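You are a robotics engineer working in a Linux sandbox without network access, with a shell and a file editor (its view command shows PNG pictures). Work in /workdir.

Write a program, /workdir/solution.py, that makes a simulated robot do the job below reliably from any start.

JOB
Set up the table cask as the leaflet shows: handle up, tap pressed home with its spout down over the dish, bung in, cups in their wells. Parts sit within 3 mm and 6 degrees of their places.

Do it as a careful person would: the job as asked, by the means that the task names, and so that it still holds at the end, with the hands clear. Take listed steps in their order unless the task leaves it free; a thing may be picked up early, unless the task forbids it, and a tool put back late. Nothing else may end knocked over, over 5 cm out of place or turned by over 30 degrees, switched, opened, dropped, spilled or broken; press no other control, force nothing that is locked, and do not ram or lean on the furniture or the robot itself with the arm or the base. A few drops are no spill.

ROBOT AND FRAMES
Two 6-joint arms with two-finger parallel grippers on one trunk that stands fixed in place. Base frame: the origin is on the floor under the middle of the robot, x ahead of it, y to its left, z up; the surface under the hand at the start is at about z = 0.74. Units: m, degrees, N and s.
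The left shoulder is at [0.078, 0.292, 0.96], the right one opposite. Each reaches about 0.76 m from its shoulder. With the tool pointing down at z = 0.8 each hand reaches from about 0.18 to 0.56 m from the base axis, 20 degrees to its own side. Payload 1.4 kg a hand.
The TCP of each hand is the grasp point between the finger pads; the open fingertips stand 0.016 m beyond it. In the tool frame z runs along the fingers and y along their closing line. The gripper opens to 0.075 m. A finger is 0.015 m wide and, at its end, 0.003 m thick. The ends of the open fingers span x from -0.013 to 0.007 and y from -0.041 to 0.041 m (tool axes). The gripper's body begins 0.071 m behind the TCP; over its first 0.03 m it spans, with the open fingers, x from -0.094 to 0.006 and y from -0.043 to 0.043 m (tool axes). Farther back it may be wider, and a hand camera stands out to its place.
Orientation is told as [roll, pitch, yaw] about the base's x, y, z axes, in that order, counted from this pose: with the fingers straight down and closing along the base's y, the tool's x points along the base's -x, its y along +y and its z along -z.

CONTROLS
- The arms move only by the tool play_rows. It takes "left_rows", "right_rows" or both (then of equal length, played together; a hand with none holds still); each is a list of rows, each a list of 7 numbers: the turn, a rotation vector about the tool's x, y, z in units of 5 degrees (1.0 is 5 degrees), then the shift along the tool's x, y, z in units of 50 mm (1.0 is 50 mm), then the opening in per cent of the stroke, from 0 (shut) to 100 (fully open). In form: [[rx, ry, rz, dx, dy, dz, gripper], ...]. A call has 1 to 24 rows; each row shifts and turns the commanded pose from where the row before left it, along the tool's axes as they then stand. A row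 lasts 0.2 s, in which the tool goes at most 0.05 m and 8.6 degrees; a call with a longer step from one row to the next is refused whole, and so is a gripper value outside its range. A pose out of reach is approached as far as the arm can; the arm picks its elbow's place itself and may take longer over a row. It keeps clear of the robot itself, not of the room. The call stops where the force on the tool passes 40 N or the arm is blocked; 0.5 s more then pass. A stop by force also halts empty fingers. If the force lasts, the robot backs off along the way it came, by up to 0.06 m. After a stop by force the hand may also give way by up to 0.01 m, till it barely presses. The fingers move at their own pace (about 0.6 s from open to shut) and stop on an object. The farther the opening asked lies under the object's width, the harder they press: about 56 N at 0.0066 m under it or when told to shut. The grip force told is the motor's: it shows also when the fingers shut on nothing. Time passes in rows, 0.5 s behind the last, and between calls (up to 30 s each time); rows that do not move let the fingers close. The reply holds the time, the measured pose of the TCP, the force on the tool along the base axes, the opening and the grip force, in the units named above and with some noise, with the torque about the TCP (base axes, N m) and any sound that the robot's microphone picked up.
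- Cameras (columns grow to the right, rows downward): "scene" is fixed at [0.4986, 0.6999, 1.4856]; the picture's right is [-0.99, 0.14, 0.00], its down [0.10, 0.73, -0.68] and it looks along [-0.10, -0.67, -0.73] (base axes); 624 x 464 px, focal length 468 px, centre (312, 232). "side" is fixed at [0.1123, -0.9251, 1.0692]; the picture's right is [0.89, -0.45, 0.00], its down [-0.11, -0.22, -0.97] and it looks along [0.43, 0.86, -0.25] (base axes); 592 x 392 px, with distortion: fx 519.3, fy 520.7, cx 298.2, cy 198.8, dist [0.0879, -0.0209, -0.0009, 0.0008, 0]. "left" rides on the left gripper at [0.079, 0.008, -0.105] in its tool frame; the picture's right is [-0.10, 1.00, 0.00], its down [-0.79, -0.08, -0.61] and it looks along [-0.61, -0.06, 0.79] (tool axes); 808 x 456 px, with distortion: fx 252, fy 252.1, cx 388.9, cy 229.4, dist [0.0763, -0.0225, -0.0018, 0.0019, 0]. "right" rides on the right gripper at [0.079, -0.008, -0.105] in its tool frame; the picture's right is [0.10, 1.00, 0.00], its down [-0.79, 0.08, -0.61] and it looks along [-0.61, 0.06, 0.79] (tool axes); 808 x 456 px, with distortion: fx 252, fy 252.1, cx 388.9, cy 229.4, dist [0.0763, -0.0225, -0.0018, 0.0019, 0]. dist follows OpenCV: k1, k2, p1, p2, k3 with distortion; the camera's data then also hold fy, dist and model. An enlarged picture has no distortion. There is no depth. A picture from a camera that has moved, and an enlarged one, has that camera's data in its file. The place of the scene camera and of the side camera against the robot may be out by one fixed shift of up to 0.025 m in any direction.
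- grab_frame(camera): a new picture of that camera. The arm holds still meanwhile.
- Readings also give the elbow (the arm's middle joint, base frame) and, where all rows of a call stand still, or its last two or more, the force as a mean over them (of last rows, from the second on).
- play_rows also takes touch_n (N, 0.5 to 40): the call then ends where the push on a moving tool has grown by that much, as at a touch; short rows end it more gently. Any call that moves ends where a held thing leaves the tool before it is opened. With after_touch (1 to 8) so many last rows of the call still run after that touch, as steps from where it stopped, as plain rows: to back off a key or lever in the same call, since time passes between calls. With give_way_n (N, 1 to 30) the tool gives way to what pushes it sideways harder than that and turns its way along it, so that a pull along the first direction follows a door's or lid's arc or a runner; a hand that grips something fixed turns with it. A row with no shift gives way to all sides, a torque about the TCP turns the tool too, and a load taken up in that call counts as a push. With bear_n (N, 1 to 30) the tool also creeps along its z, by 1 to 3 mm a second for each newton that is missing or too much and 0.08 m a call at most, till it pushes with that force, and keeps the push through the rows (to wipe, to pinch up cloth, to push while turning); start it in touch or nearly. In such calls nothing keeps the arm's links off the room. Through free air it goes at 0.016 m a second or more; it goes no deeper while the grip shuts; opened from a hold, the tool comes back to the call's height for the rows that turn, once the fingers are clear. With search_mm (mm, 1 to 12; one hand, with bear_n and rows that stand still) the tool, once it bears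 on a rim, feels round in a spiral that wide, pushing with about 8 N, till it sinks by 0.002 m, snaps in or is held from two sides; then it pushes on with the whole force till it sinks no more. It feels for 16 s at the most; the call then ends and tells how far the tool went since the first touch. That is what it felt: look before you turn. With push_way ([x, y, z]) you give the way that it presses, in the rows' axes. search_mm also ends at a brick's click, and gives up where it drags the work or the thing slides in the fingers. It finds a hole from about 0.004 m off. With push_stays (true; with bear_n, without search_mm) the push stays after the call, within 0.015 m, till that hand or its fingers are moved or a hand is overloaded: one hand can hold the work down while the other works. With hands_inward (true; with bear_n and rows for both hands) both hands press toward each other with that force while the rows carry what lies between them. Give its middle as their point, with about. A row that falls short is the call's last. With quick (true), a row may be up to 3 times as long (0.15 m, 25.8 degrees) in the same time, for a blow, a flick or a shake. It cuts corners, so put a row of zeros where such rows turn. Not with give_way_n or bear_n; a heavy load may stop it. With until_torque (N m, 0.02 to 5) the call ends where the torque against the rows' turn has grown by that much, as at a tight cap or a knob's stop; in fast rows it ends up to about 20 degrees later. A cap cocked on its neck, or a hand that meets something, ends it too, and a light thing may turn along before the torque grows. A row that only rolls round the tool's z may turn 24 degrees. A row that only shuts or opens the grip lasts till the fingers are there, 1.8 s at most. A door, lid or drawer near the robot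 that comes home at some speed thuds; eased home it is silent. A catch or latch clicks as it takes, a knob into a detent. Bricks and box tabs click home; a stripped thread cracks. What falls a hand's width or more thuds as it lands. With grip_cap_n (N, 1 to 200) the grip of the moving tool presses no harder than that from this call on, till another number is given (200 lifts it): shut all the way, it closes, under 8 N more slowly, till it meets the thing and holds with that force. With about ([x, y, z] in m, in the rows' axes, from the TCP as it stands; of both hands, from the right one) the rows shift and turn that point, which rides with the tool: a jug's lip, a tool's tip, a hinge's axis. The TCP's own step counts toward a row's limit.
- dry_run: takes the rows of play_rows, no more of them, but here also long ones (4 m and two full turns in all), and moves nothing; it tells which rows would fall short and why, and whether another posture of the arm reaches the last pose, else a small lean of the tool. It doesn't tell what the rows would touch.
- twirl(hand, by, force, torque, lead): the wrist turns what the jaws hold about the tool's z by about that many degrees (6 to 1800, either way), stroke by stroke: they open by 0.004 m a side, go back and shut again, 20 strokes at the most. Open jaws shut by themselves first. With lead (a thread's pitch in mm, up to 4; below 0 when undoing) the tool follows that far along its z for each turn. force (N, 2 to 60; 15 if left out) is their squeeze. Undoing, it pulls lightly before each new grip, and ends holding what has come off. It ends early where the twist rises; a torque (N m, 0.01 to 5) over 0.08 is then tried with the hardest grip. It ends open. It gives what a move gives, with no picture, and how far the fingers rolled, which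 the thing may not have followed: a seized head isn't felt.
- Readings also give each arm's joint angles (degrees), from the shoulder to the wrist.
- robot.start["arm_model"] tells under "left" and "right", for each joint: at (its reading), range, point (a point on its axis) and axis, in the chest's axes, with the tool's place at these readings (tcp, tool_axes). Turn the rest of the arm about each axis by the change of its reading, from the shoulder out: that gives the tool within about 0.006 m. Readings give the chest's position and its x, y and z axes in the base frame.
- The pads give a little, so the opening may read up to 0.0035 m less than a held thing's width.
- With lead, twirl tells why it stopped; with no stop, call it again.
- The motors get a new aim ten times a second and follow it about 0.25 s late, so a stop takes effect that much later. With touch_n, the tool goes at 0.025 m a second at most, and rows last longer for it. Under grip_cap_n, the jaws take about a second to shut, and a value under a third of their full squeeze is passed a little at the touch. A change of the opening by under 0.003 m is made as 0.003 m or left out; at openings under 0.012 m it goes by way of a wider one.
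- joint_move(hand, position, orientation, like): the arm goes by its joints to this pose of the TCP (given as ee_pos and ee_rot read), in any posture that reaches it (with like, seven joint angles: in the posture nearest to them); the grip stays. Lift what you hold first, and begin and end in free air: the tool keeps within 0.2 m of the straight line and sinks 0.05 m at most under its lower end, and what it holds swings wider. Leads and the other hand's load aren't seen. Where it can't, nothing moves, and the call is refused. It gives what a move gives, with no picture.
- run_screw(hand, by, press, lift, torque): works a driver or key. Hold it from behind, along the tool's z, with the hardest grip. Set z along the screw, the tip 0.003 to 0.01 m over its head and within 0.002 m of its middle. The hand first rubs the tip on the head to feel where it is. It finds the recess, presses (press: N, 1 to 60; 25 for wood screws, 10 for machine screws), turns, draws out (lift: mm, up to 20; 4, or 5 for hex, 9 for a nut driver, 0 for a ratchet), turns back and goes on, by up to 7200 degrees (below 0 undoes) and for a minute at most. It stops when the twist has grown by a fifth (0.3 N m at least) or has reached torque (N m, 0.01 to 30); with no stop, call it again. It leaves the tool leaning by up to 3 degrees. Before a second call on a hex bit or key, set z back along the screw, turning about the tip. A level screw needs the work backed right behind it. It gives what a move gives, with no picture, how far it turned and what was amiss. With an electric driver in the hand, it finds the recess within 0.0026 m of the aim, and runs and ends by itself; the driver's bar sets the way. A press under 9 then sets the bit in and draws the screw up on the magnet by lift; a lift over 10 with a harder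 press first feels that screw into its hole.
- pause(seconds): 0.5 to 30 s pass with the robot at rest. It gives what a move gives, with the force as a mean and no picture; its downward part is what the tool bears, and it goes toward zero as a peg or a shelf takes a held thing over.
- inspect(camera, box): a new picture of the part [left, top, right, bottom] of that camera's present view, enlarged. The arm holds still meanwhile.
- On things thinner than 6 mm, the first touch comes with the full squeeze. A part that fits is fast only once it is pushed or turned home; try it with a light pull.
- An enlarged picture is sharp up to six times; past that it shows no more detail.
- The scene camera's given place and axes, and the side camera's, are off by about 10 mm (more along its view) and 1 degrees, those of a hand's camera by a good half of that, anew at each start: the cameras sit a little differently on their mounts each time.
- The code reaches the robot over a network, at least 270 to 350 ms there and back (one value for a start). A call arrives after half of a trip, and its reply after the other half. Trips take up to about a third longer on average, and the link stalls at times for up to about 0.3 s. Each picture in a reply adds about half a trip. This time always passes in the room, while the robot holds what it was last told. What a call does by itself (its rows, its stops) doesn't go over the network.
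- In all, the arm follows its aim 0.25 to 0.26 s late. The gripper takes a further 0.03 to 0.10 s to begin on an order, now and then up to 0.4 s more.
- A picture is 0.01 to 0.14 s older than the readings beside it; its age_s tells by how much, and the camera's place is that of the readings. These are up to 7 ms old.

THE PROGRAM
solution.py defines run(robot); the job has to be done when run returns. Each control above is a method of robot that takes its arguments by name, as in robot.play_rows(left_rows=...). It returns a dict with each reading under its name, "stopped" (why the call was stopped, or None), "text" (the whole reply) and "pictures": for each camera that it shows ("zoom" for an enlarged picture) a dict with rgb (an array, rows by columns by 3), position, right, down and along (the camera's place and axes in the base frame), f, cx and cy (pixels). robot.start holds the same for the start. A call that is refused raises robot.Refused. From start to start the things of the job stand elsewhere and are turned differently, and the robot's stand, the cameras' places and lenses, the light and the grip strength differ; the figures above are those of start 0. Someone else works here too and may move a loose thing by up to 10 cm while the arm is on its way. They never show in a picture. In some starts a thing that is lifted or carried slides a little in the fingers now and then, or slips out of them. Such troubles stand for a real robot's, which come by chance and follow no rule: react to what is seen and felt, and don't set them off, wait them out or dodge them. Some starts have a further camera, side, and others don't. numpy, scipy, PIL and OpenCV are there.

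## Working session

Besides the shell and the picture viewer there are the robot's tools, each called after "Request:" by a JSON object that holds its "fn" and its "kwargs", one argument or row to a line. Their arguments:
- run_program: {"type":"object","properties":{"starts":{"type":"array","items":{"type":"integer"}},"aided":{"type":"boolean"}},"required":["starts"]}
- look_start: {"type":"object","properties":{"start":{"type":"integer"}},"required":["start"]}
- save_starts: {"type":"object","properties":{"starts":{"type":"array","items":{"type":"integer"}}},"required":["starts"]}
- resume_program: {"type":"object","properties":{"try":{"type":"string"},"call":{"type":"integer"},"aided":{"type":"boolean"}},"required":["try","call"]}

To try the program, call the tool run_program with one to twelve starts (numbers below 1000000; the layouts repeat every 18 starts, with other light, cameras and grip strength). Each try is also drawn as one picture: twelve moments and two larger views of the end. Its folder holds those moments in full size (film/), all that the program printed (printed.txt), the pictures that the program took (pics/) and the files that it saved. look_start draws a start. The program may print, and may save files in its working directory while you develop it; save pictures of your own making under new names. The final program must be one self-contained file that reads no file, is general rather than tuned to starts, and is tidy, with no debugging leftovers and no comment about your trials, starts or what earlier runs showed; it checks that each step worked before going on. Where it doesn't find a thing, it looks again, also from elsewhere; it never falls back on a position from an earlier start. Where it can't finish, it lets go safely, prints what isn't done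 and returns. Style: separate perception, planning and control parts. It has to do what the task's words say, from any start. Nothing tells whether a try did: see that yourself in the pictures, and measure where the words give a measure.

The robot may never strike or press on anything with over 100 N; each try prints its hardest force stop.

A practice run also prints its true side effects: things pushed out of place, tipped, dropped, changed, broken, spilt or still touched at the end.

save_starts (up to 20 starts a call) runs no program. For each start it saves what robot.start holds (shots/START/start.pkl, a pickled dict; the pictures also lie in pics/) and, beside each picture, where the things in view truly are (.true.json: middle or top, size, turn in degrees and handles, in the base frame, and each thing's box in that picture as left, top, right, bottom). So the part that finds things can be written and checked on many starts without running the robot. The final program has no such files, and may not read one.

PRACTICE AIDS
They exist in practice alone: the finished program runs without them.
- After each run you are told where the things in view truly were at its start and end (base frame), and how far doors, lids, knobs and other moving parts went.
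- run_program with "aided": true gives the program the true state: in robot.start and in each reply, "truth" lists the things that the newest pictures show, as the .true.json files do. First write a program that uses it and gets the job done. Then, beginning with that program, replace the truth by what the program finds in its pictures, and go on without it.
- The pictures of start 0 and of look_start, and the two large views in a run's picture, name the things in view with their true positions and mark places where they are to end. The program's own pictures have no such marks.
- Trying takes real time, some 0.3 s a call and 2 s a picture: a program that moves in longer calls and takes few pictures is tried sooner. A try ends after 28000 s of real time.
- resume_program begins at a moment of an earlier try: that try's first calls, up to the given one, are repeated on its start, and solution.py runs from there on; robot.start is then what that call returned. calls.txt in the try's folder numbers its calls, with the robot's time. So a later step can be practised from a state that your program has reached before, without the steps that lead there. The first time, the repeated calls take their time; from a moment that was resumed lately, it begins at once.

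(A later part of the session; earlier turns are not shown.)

```bash
cd /workdir; cat dev/dbg.py dev/pre.py dev/aid.py dev/plantest.py dev/ed.py dev/lg.sh; sed -n 1,140p src/10_shapes.py
```

```text
import time, traceback
from PIL import Image
np.set_printoptions(precision=3,suppress=True,linewidth=170)
NAMES={'cask plinth':PLINTH,'cask saddle':SADDLE,'table cask':CASK,'wooden bung':BUNG,'drip dish':DISH,'tasting cup':CUP,'brass tap':TAP,'tap block':BLOCK,'saddle rack':RACK}
class D: job=None; n=0; t=0; calls=0; log=None; reply=None; t0=time.time(); rocks=0
def log(*a):
    if D.log is None: D.log=open('log.txt','w')
    print(f'{D.calls:4d} {D.t:6.0f}',*a,file=D.log,flush=True)
def say(*a): log(*a); print(D.calls,*a)
def tw(A,B): return (pose_twist(inverse(A)@B)/np.repeat([MM,DEG],3)).round(1)
def wrap(cls,name):
    old=getattr(cls,name)
    def deco(f): setattr(cls,name,lambda s,*a,**k:f(lambda:old(s,*a,**k),s,*a,**k))
    return deco
def save(camera,picture,tag=''):
    w=D.job.world; im=np.ascontiguousarray(picture.rgb.copy()); scr=w.screens(camera); C=inverse(camera.T)
    for th in w.known():
        o=Outline(th.kind.mesh,C@th.T,picture,scr(th),300)
        if len(o)==0: continue
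        off,st=edge_peaks(picture,o,3); good=(st*np.exp(-0.5*off**2)).max(1)>0.15
        for u,g in zip(o.pixels,good): cv2.circle(im,tuple(np.round(u*16).astype(int)),12,(0,255,0) if g else (255,0,255),-1,cv2.LINE_AA,4)
    Image.fromarray(im).save(f'v{D.calls:04d}{tag}_{camera.name}.jpg',quality=85)
def dump(tag=''):
    import pickle
    w=D.job.world; ix=lambda b:None if b is None else ('L',w.limbs.index(b)) if isinstance(b,Limb) else ('T',w.things.index(b))
    pickle.dump(dict(f=w.filter.save(),things=[(ix(t.base),t.known) for t in w.things],limbs=[(l.aim,l.reading,l.torques,l.opening) for l in w.limbs],homes={w.things.index(k):v for k,v in D.job.homes.items()},
        start=D.start,arms=[(a.droop,a.friction,a.grip,a.gripped,a.exit) for a in D.job.hands.arms.values()],calls=D.calls),open(f'w{D.calls:04d}{tag}.pkl','wb'))
class Proxy:
    def __init__(s,r): s.r=r; s.start=r.start; s.Refused=r.Refused
    def __getattr__(s,k):
        def f(**kw):
            r=getattr(s.r,k)(**kw); D.calls+=1; D.t=r.get('t',D.t)
            if k!='inspect': D.reply=r
            if r.get('stopped'): log('STOPPED',k,r['stopped'].replace('stopped in row','row').split(';')[0][:90])
            for l in r['text'].split('\n'):
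                if 'sound' in l.lower() or 'heard' in l.lower(): log('SOUND',l[:100])
            return r
        return f
@wrap(Eyes,'track')
def _(old,s,thing,shots,upsets):
    T=thing.T; m=old(); main=len(upsets)>2
    if main and (m is None or m<0.8 or far_apart(T,thing.T,4*MM,6*DEG)) or m==0: log('    track',thing.kind.name,'main' if main else 'mark',m and round(m,2),[c.name for c,_ in shots],tw(T,thing.T))
    if main and m is not None and m<0.7:
        for c,p in shots: save(c,p)
    return m
@wrap(Finder,'identify')
def _(old,s,things,camera,middle):
    th=old(); log('  identify',camera.name,things[-1].kind.name,middle[:2],'->',th and (th.kind.name,th.middle,round(yaw_of(th.T)/DEG),th.T[2,:3].round(1))); return th
@wrap(Job,'survey')
def _(old,s):
    old(); out=''
    for t in s.robot.start.get('truth',[]):
        if t['name'] in NAMES:
            d=[norm((x.middle-t['centre'])[:2]) for x in s.world.all(NAMES[t['name']]) if x.known]
            if not d or min(d)>0.008: out+=f" {t['name']} {d and round(min(d)*1e3)}"
    say('survey missing',[t.kind.name for t in s.missing()],'off:',out)
    for c in s.world.cameras: save(c,s.eyes.zoom(c),'s')
    dump('s')
@wrap(Job,'fetch')
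def _(old,s,thing): log('FETCH',thing.kind.name,thing.middle); old(); log('  fetched',thing.middle)
@wrap(Hands,'put_down')
def _(old,s,thing,move,by_sight=True): old(); log('  put down',thing.kind.name,'air' if move.in_air else 'table',tw(move.goal,thing.T))
@wrap(Arm,'follow')
def _(old,s,path,*a,**k):
    q0=s.limb.q; old(); d=(s.limb.q-path[-1])/DEG
    if abs(d).max()>3: log('    lag',s.limb.name,d.round(1),'path',(np.r_[[q0],path[-3:]]/DEG).round().astype(int).tolist(),D.reply['text'].split('\n')[0][:150])
@wrap(Hands,'grasp')
def _(old,s,thing,move,*a):
    try: old()
    except Strayed: log('    missed? opening',round(move.limb.opening/MM,1),tw(thing.T@move.grasp,move.limb.T)); raise
@wrap(Eyes,'find_handle')
def _(old,s,cask): T=cask.T; old(); log('  find_handle',tw(T,cask.T))
@wrap(Tapping,'push_home')
def _(old,s):
    l=s.helper.limb; log('    helper',l.name,'most',round(most_force(l,l.q,counter_force(s.cask.T,l.T))),l.T[:3,2].round(1),'pusher',round(most_force(s.limb,s.limb.q,-s.seat.up))); dump('p'); n=D.pushes=0; r=old()
    say('tap',r,'at',s.seat.forces[D.pushes-1],'N drift',round(s.cradle.errors(s.cask)[0]/MM)); return r
@wrap(Job,'recover')
def _(old,s,trouble): dump('t'); D.troubles=getattr(D,'troubles',0)+1; log('TROUBLE',trouble,'@',[f.name for f in traceback.extract_tb(trouble.__traceback__) if f.name not in('_','<lambda>')][-3:]); return old()
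@wrap(Job,'fill')
def _(old,s,seat):
    log('FILL',seat.kind.name,seat.T[:3,3]); dump(); old()
    th=min(s.world.all(seat.kind),key=lambda t:seat.errors(t)[0]); e=seat.errors(th); log('  =>',f'{e[0]/MM:.1f} mm {e[1]/DEG:.1f} deg',tw(seat.T,th.T))
    if not seat.holds(th): log('off',seat.kind.name,tw(seat.T,th.T))
@wrap(Planner,'next_move')
def _(old,s,thing,seat,before=None):
    t=time.time(); m=old()
    log('  plan',m and (m.limb.name,''.join('A' if x.giver else 'T' for x in m.via),round(m.cost,1),round(m.width/MM),(m.grasp[:3,3]/MM).round(),m.grasp[:3,2].round(1)),f'{time.time()-t:.0f}s'); return m
@wrap(Hands,'pick')
def _(old,s,thing,move): old(); log('  picked',round(move.limb.opening/MM,1),tw(move.grasp,inverse(thing.place.value)))
@wrap(Hands,'tow')
def _(old,s,base,handle,move):
    T=base.T; g=move.goal@inverse(handle.T)@T; log('TOW',base.kind.name,tw(T,g),move.limb.name,move.width); old(); say('towed',base.kind.name,tw(T,g)[[0,1,5]],'got',tw(T,base.T)[[0,1,5]])
@wrap(Arm,'rock')
def _(old,s,*a): D.rocks+=1; return old()
@wrap(Arm,'line_up')
def _(old,s,tool,point,way,gap,tol,tries=10):
    n=D.rocks; m=old()
    if tries: D.last=f'    line_up J{s.lead_joint(point,way)+1} {D.rocks-n} rocks {m/MM:.2f}'
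    else: log(D.last,f'seen {m/MM:.2f}')
    return m
@wrap(Seating,'look_after_push')
def _(old,s):
    old(); w=s.hands.world; pl=w.one(PLINTH); x=''; D.pushes=getattr(D,'pushes',0)+1
    if s.seat.kind is TAP: x=f" cask {tw(pl.T@CASK_SEAT,s.seat.base.T)} sad {[round(float(np.arcsin((inverse(pl.T)@t.T)[1,2])/DEG),1) for t in w.all(SADDLE)]}"
    log('    pushed',tw(s.seat.base.T@s.place,s.thing.T),x)
def slim(st):
    st={k:v for k,v in st.items() if k!='text'}; st['pictures']={k:{**p,'rgb':p['rgb'].shape} for k,p in st['pictures'].items()}; return st
def fat(st):
    st=dict(st); st['pictures']={k:{**p,'rgb':np.zeros(p['rgb'],np.uint8)} for k,p in st['pictures'].items()}; return st
def restore(j,d):
    w=j.world; w.filter.restore(d['f'])
    for t,(b,k) in zip(w.things,d['things']):
        t.known=k; t.base=None if b is None else (w.limbs if b[0]=='L' else w.things)[b[1]]
        if t.limb: t.limb.held=t
    for l,v in zip(w.limbs,d['limbs']): l.aim,l.reading,l.torques,l.opening=v
    for a in j.hands.arms.values(): a.grip=0 if a.limb.held else 100*a.limb.opening/STROKE; a.gripped=a.limb.opening
    for a,v in zip(j.hands.arms.values(),d.get('arms',[])): a.droop,a.friction,a.grip,a.gripped,a.exit=v
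    j.homes={w.things[k]:v for k,v in d['homes'].items()}; j.seats=leaflet_steps(w); D.calls=d['calls']
STATE=None
def experiment(j): j.finish()
def run(robot):
    p=Proxy(robot)
    if STATE:
        import pickle,base64,zlib
        d=pickle.loads(zlib.decompress(base64.b64decode(STATE))); D.start=d['start']; p.start=fat(D.start); D.job=j=Job(p); restore(j,d)
    else: D.start=slim(robot.start); D.job=j=Job(p)
    try: experiment(j) if STATE else j.run()
    finally:
        say('errors',' '.join(f"{s.kind.name[:3]} {min(s.errors(t) for t in j.world.all(s.kind))[0]/MM:.1f}/{min(s.errors(t) for t in j.world.all(s.kind))[1]/DEG:.1f}" for s in j.seats),f'troubles {getattr(D,"troubles",0)} t {D.t:.0f} real {time.time()-D.t0:.0f}')
import sys; sys.path.insert(0,'/workdir/dev')
from load import load
globals().update(load(extra=['/workdir/dev/aid.py']))
NAMES={'cask plinth':PLINTH,'cask saddle':SADDLE,'table cask':CASK,'wooden bung':BUNG,'drip dish':DISH,'tasting cup':CUP,'brass tap':TAP,'tap block':BLOCK,'saddle rack':RACK}
np.set_printoptions(precision=3,suppress=True,linewidth=170)
def truth_poses(t):
    k=NAMES[t['name']]; c=np.array(t['centre']); T=shift(c[0],c[1],TABLE_Z)@spin(Z,t['yaw']*DEG)
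    if k is SADDLE: return [shift(0,0,0.017)@T]
    if k is CASK: return [T@shift(0,-0.019,0)]
    if k is BUNG and t['tilt']>135: return [T@BUNG.rests[1]]
    if k is BUNG and t['tilt']>45 or k is TAP:
        return [shift(c[0],c[1],TABLE_Z)@spin(Z,a*DEG)@shift(-apply(r,k.middle)*[1,1,0])@r for a in range(0,360,15) for r in (k.rests[:2] if k is TAP else k.rests[2:])]
    return [T]
LEAF={0:(.814,-.176,0),1:(.807,.056,-2),2:(0.799,-0.075,0),3:(.801,-.045,4),4:(.81,.12,0),5:(.804,-.151,3),6:(.805,.262,-1),7:(.80,.093,-3),8:(.809,-.04,0),9:(.805,.109,-3),10:(.812,.105,-1),11:(.796,.133,-1),12:(.766,.236,0),13:(.781,-.026,6),14:(.80,.08,0),15:(.784,.065,-6),16:(.814,.151,-1),17:(.786,.097,-1)}
def aid_world(world,truth,choose=None,n=None):
    used=set()
    for t in truth:
        if t['name'] not in NAMES: continue
        k=NAMES[t['name']]; thing=[x for x in world.all(k) if x not in used][0]; used.add(thing)
        G=truth_poses(t); thing.put(G[0] if len(G)==1 else choose(thing,G,t),(1,1,0.3),(0.2,0.2,1))
    if not world.one(RACK).known:
        a,b=[s.T for s in world.all(SADDLE)]; T=a.copy(); T[:3,3]=(a[:3,3]+b[:3,3])/2; T[2,3]=TABLE_Z; world.one(RACK).put(T,(1,1,.3),(.2,.2,1))
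    for s in world.all(SADDLE): s.set_on(world.one(RACK))
    x,y,a=LEAF[n or 0]; world.one(LEAFLET).put(shift(x,y,TABLE_Z)@spin(Z,a*DEG)@shift(-0.095,0,0),5,1)
def load_start(n):
    import pickle,json,glob
    st=pickle.load(open(f'/workdir/shots/{n}/start.pkl','rb')); truth={}
    for f in glob.glob(f'/workdir/shots/{n}/pics/*.true.json'):
        for t in json.load(open(f))['things']: truth[(t['name'],tuple(t['centre']))]=t
    return st,list(truth.values())
_aid=aid_world
def aid_world(world,truth,choose=None,n=None):
    _aid(world,truth,choose,n); t=world.one(TAP)
    if t.known: t.put(shift(0,0,TABLE_Z+9*MM-t.T[2,3])@t.T,1,1)

def load_dump(run,name):
    import pickle,re
    n=int(re.search(r'start(\d+)',run).group(1)); st=pickle.load(open(f'/workdir/shots/{n%18}/start.pkl','rb')); d=pickle.load(open(f'/workdir/runs/{run}/{name}.pkl','rb'))
    if 'start' in d: st={**d['start'],'pictures':{k:{**p,'rgb':np.zeros(p['rgb'],np.uint8)} for k,p in d['start']['pictures'].items()}}
    st=dict(st); pics=dict(st['pictures'])
    side=len(d['f'][1])>27
    if side: pics['side']=pics.get('side',pics['scene'])
    else: pics.pop('side',None)
    st['pictures']=pics; w=World(st); w.filter.restore(d['f'])
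    for t,(b,k) in zip(w.things,d['things']):
        t.known=k; t.base=None if b is None else (w.limbs if b[0]=='L' else w.things)[b[1]]
        if t.limb: t.limb.held=t
    for l,v in zip(w.limbs,d['limbs']): l.aim,l.reading,l.torques,l.opening=v
    return w,d

def pic_of(run,call):
    import glob,json
    from PIL import Image
    ins=[int(c.split()[0]) for c in open(f'/workdir/runs/{run}/calls.txt') if c.split()[-1]=='inspect']
    js=sorted(glob.glob(f'/workdir/runs/{run}/pics/*_zoom.json'),key=lambda f:int(f.split('/')[-1].split('_')[0]))
    f=js[ins.index(call)]; j=json.load(open(f)); j['rgb']=np.array(Image.open(f[:-4]+'png').convert('RGB')); return Picture(j)
def overlay(w,camera,picture,out):
    from PIL import Image
    im=np.ascontiguousarray(picture.rgb.copy()); scr=w.screens(camera); C=inverse(camera.T)
    for th in w.known():
        o=Outline(th.kind.mesh,C@th.T,picture,scr(th),300)
        if len(o)==0: continue
        off,st=edge_peaks(picture,o,3); good=(st*np.exp(-0.5*off**2)).max(1)>0.15
        for u,g in zip(o.pixels,good): cv2.circle(im,tuple(np.round(u*16).astype(int)),12,(0,255,0) if g else (255,0,255),-1,cv2.LINE_AA,4)
    Image.fromarray(im).save(out)
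import sys,time; sys.path.insert(0,'/workdir/dev')
from load import *
globals().update(load(upto=69,extra=['/workdir/dev/aid.py']))
rng=np.random.default_rng(1)
def setq(l,q): l.torques=own_weight(link_frames(q)); l.aim=l.reading=q-l.error(l.torques)
full=sys.argv[1]=='full'
for n in map(int,sys.argv[2:]):
    st,tr=load_start(n); w=World(st); aid_world(w,tr,lambda th,G,t:(th.kind is TAP and [pickle.load(open(f'/workdir/shots/{n}/tap.pkl','rb'))] or [None])[0] if th.kind is TAP and n not in (12,16) else G[rng.integers(len(G))],n); P=Planner(w); TW=Towing(w,P); seats=leaflet_steps(w)
    for l in w.limbs: setq(l,P.park(l))
    out=f'== {n}'
    for base,mk in ((w.one(PLINTH),lambda:TW.plinth_tasks(seats,seats)),(w.one(RACK),TW.rack_tasks)):
        t=time.time(); tasks=mk(); a=[TW.strain(base,base.T,k) for k in tasks]; r=TW.plan(base,base.T,tasks)
        f=lambda a:' '.join(f'{x:.0f}' for x in a)
        out+=f' | {base.kind.name[:6]} [{f(a)}]'
        if r:
            h,m=r; T=m.goal@inverse(h.T)@base.T; d=T[:2,3]-base.T[:2,3]; out+=f' tow {(d/MM).round()} {yaw_of(inverse(base.T)@T)/DEG:.0f} {m.limb.name[0]} c{m.cost:.0f} w{m.width/MM:.0f} crowd {TW.crowding(base,T):.0f}'; base.put(T,1,1)
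            out+=f' -> [{f([TW.strain(base,base.T,k) for k in tasks])}]'
        out+=f' {time.time()-t:.0f}s'
    print(out,flush=True)
    if not full: continue
    out='    '; used=set()
    for th in P.shut_in(seats):
        t=time.time(); m=P.move_aside(th); out+=f' FETCH {th.kind.name} '+('NONE' if m is None else f'{m.limb.name[0]}{m.cost:.0f} w{m.width/MM:.0f} {m.goal[:2,3].round(2)}')+f'({time.time()-t:.0f}s)'
        if m: th.put(m.goal,1,1)
    for seat in seats:
        t=time.time(); thing=min([x for x in w.all(seat.kind) if x not in used],key=lambda x:x.T[0,3] if seat.kind is SADDLE else norm(x.middle-seat.T[:3,3])); used.add(thing)
        m=P.next_move(thing,seat); out+=f' {thing.kind.name[:3]}:'+('NONE' if m is None else f"{m.limb.name[0]}{''.join('A' if s.giver else 'T' for s in m.via)}{m.cost:.0f}")+f'({time.time()-t:.0f}s)'
        thing.mount(seat.base,seat.place,1,1)
    print(out,flush=True)
def sub(f,a,b):
    f='/workdir/'+f; s=open(f).read(); assert s.count(a)==1,(f,s.count(a),a); open(f,'w').write(s.replace(a,b))
def cut(f,a,b,new):
    "replace from the start of a up to the start of b (or the end of the file)"
    f='/workdir/'+f; s=open(f).read(); assert s.count(a)==1,(f,s.count(a),a); i=s.index(a); j=s.index(b,i) if b else len(s); open(f,'w').write(s[:i]+new+s[j:])
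#!/bin/bash
# lg.sh RUN [from-pattern] : condensed log
grep -v "mark 0" /workdir/runs/$1/log.txt | sed 's/np.float64//g; s/array//g; s/; the commanded pose is now the measured one//; s/  */ /g' | awk -v p="${2:-.}" '$0~p{f=1} f' | cut -c1-${W:-190}


# ======================================================================================
# The kit: shapes of its parts (in millimetres) and where the leaflet puts them
# ======================================================================================

class Kind:
    """What all things of one kind have in common.

    pieces are meshes whose hulls make up the solid. rests are the poses in which the thing can
    lie on a level face at height zero, and stands those in which it may be put down. copies is how
    many turns about its z leave it the same.
    """

    def __init__(self, name, mesh, pieces=None, rests=(np.eye(4),), stands=None, copies=1, mass=0.0):
        self.name, self.mesh, self.mass = name, mesh, mass
        self.rests, self.stands = rests, stands or rests
        self.solids = [Solid(piece.triangles) for piece in pieces or [mesh]]
        self.round = copies > 2
        self.same = spin(Z, np.arange(copies) * 2 * np.pi / copies)
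        corners = mesh.triangles.reshape(-1, 3)
        self.middle = (corners.min(0) + corners.max(0)) / 2
        self.radius = norm(corners - self.middle).max()
        self.points = surface_points(mesh, np.clip(self.radius / 4, 6 * MM, 18 * MM))


def lying(mesh, up):
    """The rest of a mesh on that face of its hull whose inner normal is nearest to up."""
    faces = ConvexHull(mesh.triangles.reshape(-1, 3)).equations
    face = faces[np.argmin(faces[:, :3] @ unit(up))]
    return shift(0, 0, -face[3]) @ pose(swing(-face[:3], Z))


PLINTH_TOP = 24
WELL_DEPTH = 11
CUP_WELLS = [(98, 50), (-98, 50), (98, -40), (-98, -40)]
DISH_WELL = (0, -73)
SLOTS = [(0, 77), (0, -7)]
RACK_TOP = 17
RACK_SLOTS = [(0, 30), (0, -30)]
BLOCK_TOP = 20
BLOCK_HOLES = [(-30, 0, 5.8), (30, 0, 6.7)]


def plinth_kind():
    body = box((-130, -110, 0), (130, 110, PLINTH_TOP))
    rims = [circle(*well, 18.85) for well in CUP_WELLS] + [circle(*DISH_WELL, 24.9)]
    rims += [rectangle(*slot, 70.3, 12.4) for slot in SLOTS]
    return Kind('plinth', sum((mark(rim, PLINTH_TOP) for rim in rims), body))


def block_kind():
    body = box((-60, -30, 0), (60, 30, BLOCK_TOP))
    return Kind('tap block', sum((mark(circle(*hole), BLOCK_TOP) for hole in BLOCK_HOLES), body))


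def saddle_kind():
    """The origin is in the middle of the shoulders; the tenon points down."""
    def both_sides(half):
        return half + [(-x, z) for x, z in half[::-1]]

    horn = [(44, 29.8), (54, 73.7), (44, 73.7), (14, 43.8)]
    foot = [(50, 0), (50, 11.7), (44, 29.8)]
    mesh = plate(both_sides([(35, -10), (35, 0)] + foot + horn[1:]), -5.8, 5.8, hub=(0, 5))
    pieces = [both_sides(foot + horn[-1:]), horn, both_sides(horn)[4:], both_sides([(35, -10), (35, 0)])]
    return Kind('saddle', mesh, [plate(piece, -6, 6) for piece in pieces],
                [lying(mesh, Y), lying(mesh, Z)], [lying(mesh, Z)], copies=2, mass=0.04)


def cask_kind():
    """The origin is in the middle of the blind head; z points to the tap, y to the handle."""
    low = [(43.9, 0), (44.7, 1.75), (46.9, 14), (49.9, 32), (51.7, 50), (52.4, 58)]
    staves = low + [(51.85, 70)] + [(r, 140 - z) for r, z in low[::-1]]
    body = lathe([(0, 2), (38, 2), (38, 0)] + staves + [(38, 140), (38, 138), (0, 138)], 20,
                 (2, 4, 5, 7, 8, 10, 11, 13, 14, 16), round_=False)
    tap_boss = rod((0, -20, 137), (0, -20, 152), 12, 24, (2,)) + mark(circle(0, -20, 5.8, 20), 152)
    bung_boss = rod((0, 0, 40), (0, 0, 63), 12, 24, (2,)) + mark(circle(0, 0, 6.4, 20), 63)
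    handle = [rod((0, 82, 70), (0, 82, 114), 7.8)]
    handle += [rod((0, 40, z), (0, 77, z), 2.75, 12, ()) for z in (62, 122)]
    handle += [rod((0, 77, z), (0, 82, end), 2.75, 8, ()).blank() for z, end in ((62, 70), (122, 114))]
    pieces = [body, tap_boss, bung_boss.moved(shift(0, 0, 32 * MM) @ spin(X, -90 * DEG))] + handle
    mesh = sum(pieces[1:], body)
    rests = [np.eye(4)] + [shift(0, 0, 52 * MM) @ pose(swing(up, Z)) for up in (Y, X - Y / 3, -X - Y / 3)]
    return Kind('cask', mesh, pieces, rests, rests[:1], mass=0.3)


def tap_kind():
    """The origin is at the shoulder; z points to the front, y to the key."""
    key = plate([(11.8, 27), (11.8, 29), (10.6, 30.1), (-10.6, 30.1), (-11.8, 29), (-11.8, 27),
                 (-10.6, 25.8), (10.6, 25.8)], 14.3, 22.7)
    key.crease[:] = False
    barrel = lathe([(0, -11), (3.95, -11), (5.46, -9.5), (5.46, 0), (8.95, 0), (8.95, 38), (7, 40), (0, 40)],
                   24, (1, 3, 4, 6))
    rest = [rod((0, 0, 28), (0, -24, 28), 4, 16), rod((0, 0, 28), (0, 15.3, 28), 3.5, 16), key]
    mesh = sum(rest, barrel)
    pieces = [rod((0, 0, -11), (0, 0, 0), 5.5, 12), rod((0, 0, 0), (0, 0, 40), 9, 12)] + rest
    sides = [shift(0, 0, 9 * MM) @ pose(swing((x, 0.2, 0), Z)) for x in (0.98, -0.98)]
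    return Kind('tap', mesh, pieces, sides + [lying(mesh, -Z)], sides, mass=0.06)


def turned_kind(name, profile, creases, side, mass, pieces=None):
    mesh = lathe(profile, 32, creases)
    rests = [lying(mesh, up) for up in (Z, -Z, side)]
    return Kind(name, mesh, pieces or [lathe(profile, 16)], rests, rests[:1], 24, mass)


def leaflet_kind():
    """The origin is in the middle of the sheet's foot; the sheet leans back towards x."""
    sheet = box((0, -210, 0), (2, 210, 303)).moved(shift(0, 0, 2 * MM) @ spin(Y, 29.3 * DEG))
    return Kind('leaflet', sheet + box((0, -210, 0), (191, 210, 2)))


PLINTH = plinth_kind()
RACK = Kind('saddle rack', box((-60, -55, 0), (60, 55, RACK_TOP)), copies=2)
BLOCK = block_kind()
LEAFLET = leaflet_kind()
SADDLE = saddle_kind()
CASK = cask_kind()
TAP = tap_kind()
DISH = turned_kind('dish', [(0, 0), (24, 0), (24, 22), (20.8, 22), (20.8, 3), (0, 3)], (1, 2, 3), X, 0.03)
CUP = turned_kind('cup', [(0, 0), (17.1, 0), (18.15, 17), (20.2, 33), (22, 46), (18.9, 46), (15, 4), (0, 4)],
                  (1, 4, 5), (1, 0, 0.1), 0.03)
BUNG = turned_kind('bung', [(0, 0), (4.85, 0), (6.25, 1.4), (6.25, 11), (11, 11), (11, 27), (9, 29), (0, 29)],
                   (1, 3, 4, 5, 6), X, 0.01, [rod((0, 0, 0), (0, 0, 11), 6.25), rod((0, 0, 11), (0, 0, 29), 11)])


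FLAT_TOPS = {PLINTH: PLINTH_TOP * MM, RACK: RACK_TOP * MM, BLOCK: BLOCK_TOP * MM}


def at(*millimetres):
    return shift(np.array(millimetres) * MM)


RACK_SEATS = [at(*slot, RACK_TOP) for slot in RACK_SLOTS]
SADDLE_SEATS = [at(*slot, PLINTH_TOP) for slot in SLOTS]
DISH_SEAT = at(*DISH_WELL, PLINTH_TOP - WELL_DEPTH)
CUP_SEATS = [at(*well, PLINTH_TOP - WELL_DEPTH) for well in CUP_WELLS]
CASK_SEAT = at(0, 105, PLINTH_TOP + 100) @ spin(X, 90 * DEG)
TAP_SEAT = at(0, -20, 152)
BUNG_SEAT = at(0, 52, 32) @ spin(X, -90 * DEG)
```

```bash
cd /workdir; grep -n "class Solid" -A42 src/05_mesh.py; cat src/20_robot.py
```

```text
117:class Solid:
118-    """Convex piece around some corners, kept as planes for quick distances."""
119-
120-    def __init__(self, corners):
121-        corners = np.reshape(corners, (-1, 3))
122-        hull = ConvexHull(corners)
123-        self.corners = corners[hull.vertices]
124-        self.normals = unit(np.unique(np.round(np.r_[hull.equations[:, :3], BEVELS], 2), axis=0)).astype(np.float32)
125-        self.offsets = (corners @ self.normals.T).max(0).astype(np.float32)
126-        self.middle = ((corners.min(0) + corners.max(0)) / 2).astype(np.float32)
127-        self.half = (np.ptp(corners, axis=0) / 2).astype(np.float32)
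128-
129-    def box_distance(self, points):
130-        """Never more than the distance, and quicker."""
131-        out = abs(points - self.middle) - self.half
132-        return np.maximum(np.maximum(out[..., 0], out[..., 1]), out[..., 2])
133-
134-    def distance(self, points):
135-        return (points @ self.normals.T - self.offsets).max(-1)
136-
137-
138-def surface_points(mesh, cell):
139-    """About one point in each cell of a grid that the mesh passes through, extremes preferred."""
140-    points = []
141-    for corners in mesh.triangles:
142-        steps = np.linspace(0, 1, 2 + int(2 * norm(corners - np.roll(corners, 1, 0)).max() / cell))
143-        a, b = (g.ravel() for g in np.meshgrid(steps, steps))
144-        points.append(np.c_[a, (1 - a) * b, (1 - a) * (1 - b)] @ corners)
145-    points = np.concatenate(points)
146-    points = points[np.argsort(-norm(points - (points.min(0) + points.max(0)) / 2))]
147-    return points[np.unique(np.floor(points / cell), axis=0, return_index=True)[1]]


# ======================================================================================
# The robot's model
# ======================================================================================

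JOINT_AXES = np.array([Z, Y, Y, Y, X, Z])
JOINT_STEPS = np.array([(0, 0, 0), (20, 0, 0), (0, 0, 264), (-60, 0, 245), (0, 0, 74), (0, 0, 0)]) * MM
TOOL_STEP = at(44, 0, 166.3)
JOINT_LOW = np.array([-140, -86, 19, -87, -82, -117]) * DEG
JOINT_HIGH = np.array([140, 116, 173, 87, 82, 117]) * DEG
LINK_MASSES = [(1, 1.24, (0, 0, 0.13)), (2, 0.85, (-0.054, 0, 0.12)), (3, 0.46, (0, 0, 0.054)),
               (4, 0.35, (0.03, 0, 0)), (5, 0.6, (0, 0, 0.07))]
STIFFNESS = np.array([80, 80, 80, 10, 10, 10])
GRAVITY = -9.81 * Z
STROKE = 75 * MM
FINGERTIP = 15 * MM


def link_frames(q):
    """Frames of the six links and of the tool, from the arm's base; q may be a stack."""
    frames = [np.eye(4)]
    for axis, step, angle in zip(JOINT_AXES, JOINT_STEPS, np.moveaxis(q, -1, 0)):
        frames.append(frames[-1] @ pose(turn(np.multiply.outer(angle, axis)), step))
    return np.stack(frames[1:] + [frames[-1] @ TOOL_STEP], -3)


def joint_angles(tool):
    """Joint angles, elbow up, for a tool pose from the arm's base; NaN where it is too far."""
    R = tool[..., :3, :3]
    wrist = tool[..., :3, 3] - R @ TOOL_STEP[:3, 3]
    heading = np.arctan2(wrist[..., 1], wrist[..., 0])
    M = turn(np.multiply.outer(-heading, Z)) @ R
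    pitch = np.arctan2(M[..., 0, 2], M[..., 2, 2]) % (2 * np.pi)
    upper, fore, short = norm(JOINT_STEPS[2:5])
    out = norm(wrist[..., :2]) - JOINT_STEPS[1, 0] - short * np.sin(pitch)
    up = wrist[..., 2] - short * np.cos(pitch)
    cosine = (out ** 2 + up ** 2 - upper ** 2 - fore ** 2) / (2 * upper * fore)
    bend = np.arccos(np.where(abs(cosine) <= 1, cosine, np.nan))
    shoulder = np.arctan2(out, up) - np.arctan2(fore * np.sin(bend), upper + fore * np.cos(bend))
    elbow = bend + np.arctan2(-JOINT_STEPS[3, 0], JOINT_STEPS[3, 2])
    return np.stack([heading, shoulder, elbow, pitch - shoulder - elbow,
                     -np.arcsin(np.clip(M[..., 1, 2], -1, 1)), np.arctan2(M[..., 1, 0], M[..., 1, 1])], -1)


def jacobian(frames, point):
    """Shift of a point of the hand and turn of the hand for each joint, in the frames' axes."""
    axes = np.einsum('...jab,jb->...ja', frames[..., :6, :3, :3], JOINT_AXES)
    levers = np.asarray(point)[..., None, :] - frames[..., :6, :3, 3]
    return np.swapaxes(np.concatenate([np.cross(axes, levers), axes], -1), -1, -2)


def joint_torques(frames, point, force):
    """Torques that a force on a point of the hand puts on the joints."""
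    return np.einsum('...ij,...i->...j', jacobian(frames, point)[..., :3, :], force)


def own_weight(frames):
    torques = 0
    for link, mass, centre in LINK_MASSES:
        point = frames[..., link, :3, :3] @ centre + frames[..., link, :3, 3]
        torques = torques + joint_torques(frames, point, mass * GRAVITY) * (np.arange(6) <= link)
    return torques


# A finger's sections in the tool's frame: z, its x range, its y range beyond half the opening.
FINGER = np.array([(-66, -94, 7, 4, 24), (-58, -94, 7, 4, 24), (-51.7, -75, 6.7, 3.3, 23.8),
                   (-43.3, -56.5, 6.5, 2.8, 20.7), (-12, -29.3, 6.5, 0.8, 7.5),
                   (5, -14, 6.3, 0, 4.5), (14.9, -4.2, 6.4, 0, 2.7)])
CARRIAGE = box((-94, -48, -87), (7, 48, -58)).blank()


def finger_mesh(opening, sections=FINGER):
    """Both fingers, with a crease along the inner edge that faces the hand's camera."""
    half = opening / 2 / MM
    meshes = []
    for side, crease in ((1, 1), (-1, 2)):
        rings = []
        for z, x0, x1, inner, outer in sections:
            y0, y1 = sorted([side * (half + inner), side * (half + outer)])
            rings.append([(x0, y0, z), (x1, y0, z), (x1, y1, z), (x0, y1, z)])
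        meshes.append(loft(rings))
        meshes[-1].crease[crease:-4:4] = True
    return meshes[0] + meshes[1]


def finger_points():
    """Points on the faces of each finger of a shut hand."""
    points = []
    for z in (15, 11, 6, 1, -5, -11, -17, -23, -30, -37, -44, -51, -58):
        x0, x1, inner, outer = (np.interp(z, FINGER[:, 0], column) for column in FINGER.T[1:])
        count = 2 + int((x1 - x0) / (6 + (15 - z) / 20))
        points += [(x, y, z) for x in np.linspace(x0, x1, count) for y in (inner, outer)]
    return {side: np.array(points) * [MM, side * MM, MM] for side in (1, -1)}


FINGER_POINTS = finger_points()

# Balls (x, y, z, radius) that cover the arm, for each of its frames.
ARM_BALLS = {
    1: [(0, 0, z, 48 if z in (0, 264) else 38) for z in range(0, 265, 44)],
    2: [(-35, 0, 20, 42)] + [(-60, 0, z, 36) for z in range(45, 246, 40)],
    3: [(0, 0, 0, 44), (-57, 0, 74, 40), (-30, 0, 45, 36), (25, 0, 55, 28)],
    4: [(0, 0, 0, 38), (0, 0, 30, 35)],
    6: [(-44, 0, -105, 35), (-88, 0, -100, 22)]
       + [(x, 0, -118, 11) for x in (0, 20, 40, 60)]
       + [(x, y, z, 6) for x, z in ((98.5, -118.5), (90.3, -108), (79, -116.5), (87.3, -127.3)) for y in (-15, 0, 15)]
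       + [(x, y, -75, 15) for x in (-84, -58, -30, -4) for y in (-37, -13, 13, 37)],
}
ARM_BALLS = {link: np.array(balls) * MM for link, balls in ARM_BALLS.items()}
BALL_RADII = np.concatenate([balls[:, 3] for balls in ARM_BALLS.values()])
BALL_LINKS = np.array([link for link, balls in ARM_BALLS.items() for _ in balls])
SLAB = box((-90, -450, 790), (170, 450, 856))
TRUNK = Kind('trunk', SLAB, [SLAB, rod((0, 0, 800), (0, 0, 1700), 45, 12)]
             + [rod((60, y, 800), (60, y, 890), 55, 12) for y in (-300, 300)])


def ball_centres(frames):
    return np.concatenate([apply(frames[..., link, :, :], balls[:, :3])
                           for link, balls in ARM_BALLS.items()], -2)
```

```bash
cd /workdir; for d in runs/025_start*; do echo "$d: $(grep -h 'towed' $d/log.txt | sed 's/  */ /g' | cut -d' ' -f4- | tr '\n' ';')"; done; dev/lg.sh 025_start10 TOW | head -14; dev/lg.sh 025_start7 TOW | head -14
```

```text
runs/025_start10: towed plinth [ 1.4 19. 18.1] got [ 0.4 32.8 14.9];
runs/025_start11: towed plinth [ -1.2 -1.2 -12. ] got [-11.3 -1.8 -8.8];towed saddle rack [ -0.6 -0.1 -23.1] got [ -1.5 0.2 -23. ];
runs/025_start13: towed saddle rack [-0.3 19. 12. ] got [-0.9 17. 10.3];
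runs/025_start14: towed plinth [-38. -0.2 23. ] got [-34.7 -18.6 18.4];towed saddle rack [ 0.2 0.9 23.1] got [-3.1 2.3 22.4];
runs/025_start16: towed saddle rack [ 0.8 -0.1 -18. ] got [ 3. -2.5 -17.5];
runs/025_start20: towed saddle rack [-1.6 36.7 22.9] got [-2.9 32.1 21.6];
runs/025_start21: towed plinth [-0.9 0.7 11.9] got [14.2 3.7 8.1];
runs/025_start22: towed saddle rack [ 0.9 20.8 -11.9] got [-0.2 15.7 -9.5];
runs/025_start6: towed plinth [ 29.2 -26.1 18. ] got [ 35.5 -23.7 16.3];towed saddle rack [ -1. 1.1 -23. ] got [ 2.3 -0.3 -22.6];
runs/025_start7: towed plinth [ 19.1 -0.8 -18. ] got [ 11.9 -12.6 -13.2];towed saddle rack [-16.9 -1.2 -23. ] got [-17.8 -2.7 -23.7];
runs/025_start8: towed saddle rack [ 0.5 -2.2 18.1] got [ 2.3 -0. 17.8];
runs/025_start9: towed saddle rack [ 10.8 13.3 -18. ] got [ 10. 11.7 -15.5];
 50 57 TOW plinth [ 1.4 19. 0. -0. -0. 18.1] left 0.0135
 84 151 towed plinth [ 1.4 19. 18.1] got [ 0.4 32.8 14.9]
 84 151 FILL saddle [0.55 0.01 0.763]
 84 151 plan ('left', '', (5.6), 12, ([ 5., 0., 34.]), ([-0.6, 0. , -0.8])) 1s
 100 188 picked 11.0 [ 0.9 -0.1 0.6 0.4 0.1 -0.3]
 100 188 plan ('left', '', (2.6), 13, ([ 5., 0., 33.]), ([-0.6, 0. , -0.8])) 0s
 109 211 line_up J2 2 rocks 0.41 seen 0.98
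 113 223 line_up J2 2 rocks 0.56 seen 0.30
 120 236 pushed [-0. -0.4 0.6 -0. 0.1 0.1] 
 124 242 => 0.6 mm 0.1 deg [ 0.1 -0.4 0.4 -0. 0.1 -0. ]
 124 242 FILL saddle [0.521 0.089 0.764]
 124 242 plan ('left', '', (7.5), 12, ([ 5., 0., 35.]), ([-0.5, 0. , -0.9])) 1s
 130 254 track saddle main 0.71 ['scene', 'side', 'left'] [-0. 0. 0.1 -0.1 0. 0.1]
 132 259 track saddle main 0.83 ['left'] [ 0.1 -5.1 0.5 -0.3 -1.1 -3.9]
 77 106 TOW plinth [ 19.1 -0.8 0. -0. 0. -18. ] left 0.0135
 90 177 lag left [ 1. -0.3 0.2 -0.8 -1. -3.3] path [[-38, 36, 110, 36, 0, 50], [-36, 32, 116, 33, -1, 63], [-35, 31, 118, 32, -1, 68], [-34, 30, 120, 31, -1, 72]] t: 177.2
 95 183 lag left [ 0.7 -0. -0.1 -0.5 0.3 -4.2] path [[-33, 30, 120, 30, -2, 69], [-34, 29, 121, 29, -2, 72], [-35, 28, 122, 29, -2, 74]] t: 182.6
 100 188 lag left [ 0.6 0.1 -0.2 -0.1 0.3 -3.8] path [[-34, 28, 122, 28, -2, 69], [-34, 28, 123, 28, -1, 72], [-35, 28, 123, 28, -1, 74]] t: 187.8
 109 196 towed plinth [ 19.1 -0.8 -18. ] got [ 11.9 -12.6 -13.2]
 109 196 TOW saddle rack [-16.9 -1.2 0. -0. -0. -23. ] left 0.013000000000000001
 136 267 towed saddle rack [-16.9 -1.2 -23. ] got [-17.8 -2.7 -23.7]
 136 267 FILL saddle [0.465 0.024 0.764]
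 136 267 plan ('left', '', (4.5), 12, ([-5., -0., 34.]), ([ 0.6, 0. , -0.8])) 0s
 151 293 picked 11.0 [-0.8 -0.6 1. -0.3 -0.2 0.3]
 151 293 plan ('left', '', (1.6), 13, ([-4., -1., 34.]), ([ 0.6, 0. , -0.8])) 0s
 165 336 line_up J2 6 rocks 0.60 seen 1.30
 169 343 line_up J2 1 rocks 0.51 seen 0.48
 175 354 pushed [-0. 0.3 0.5 0.1 -0.1 -0.2] 
```

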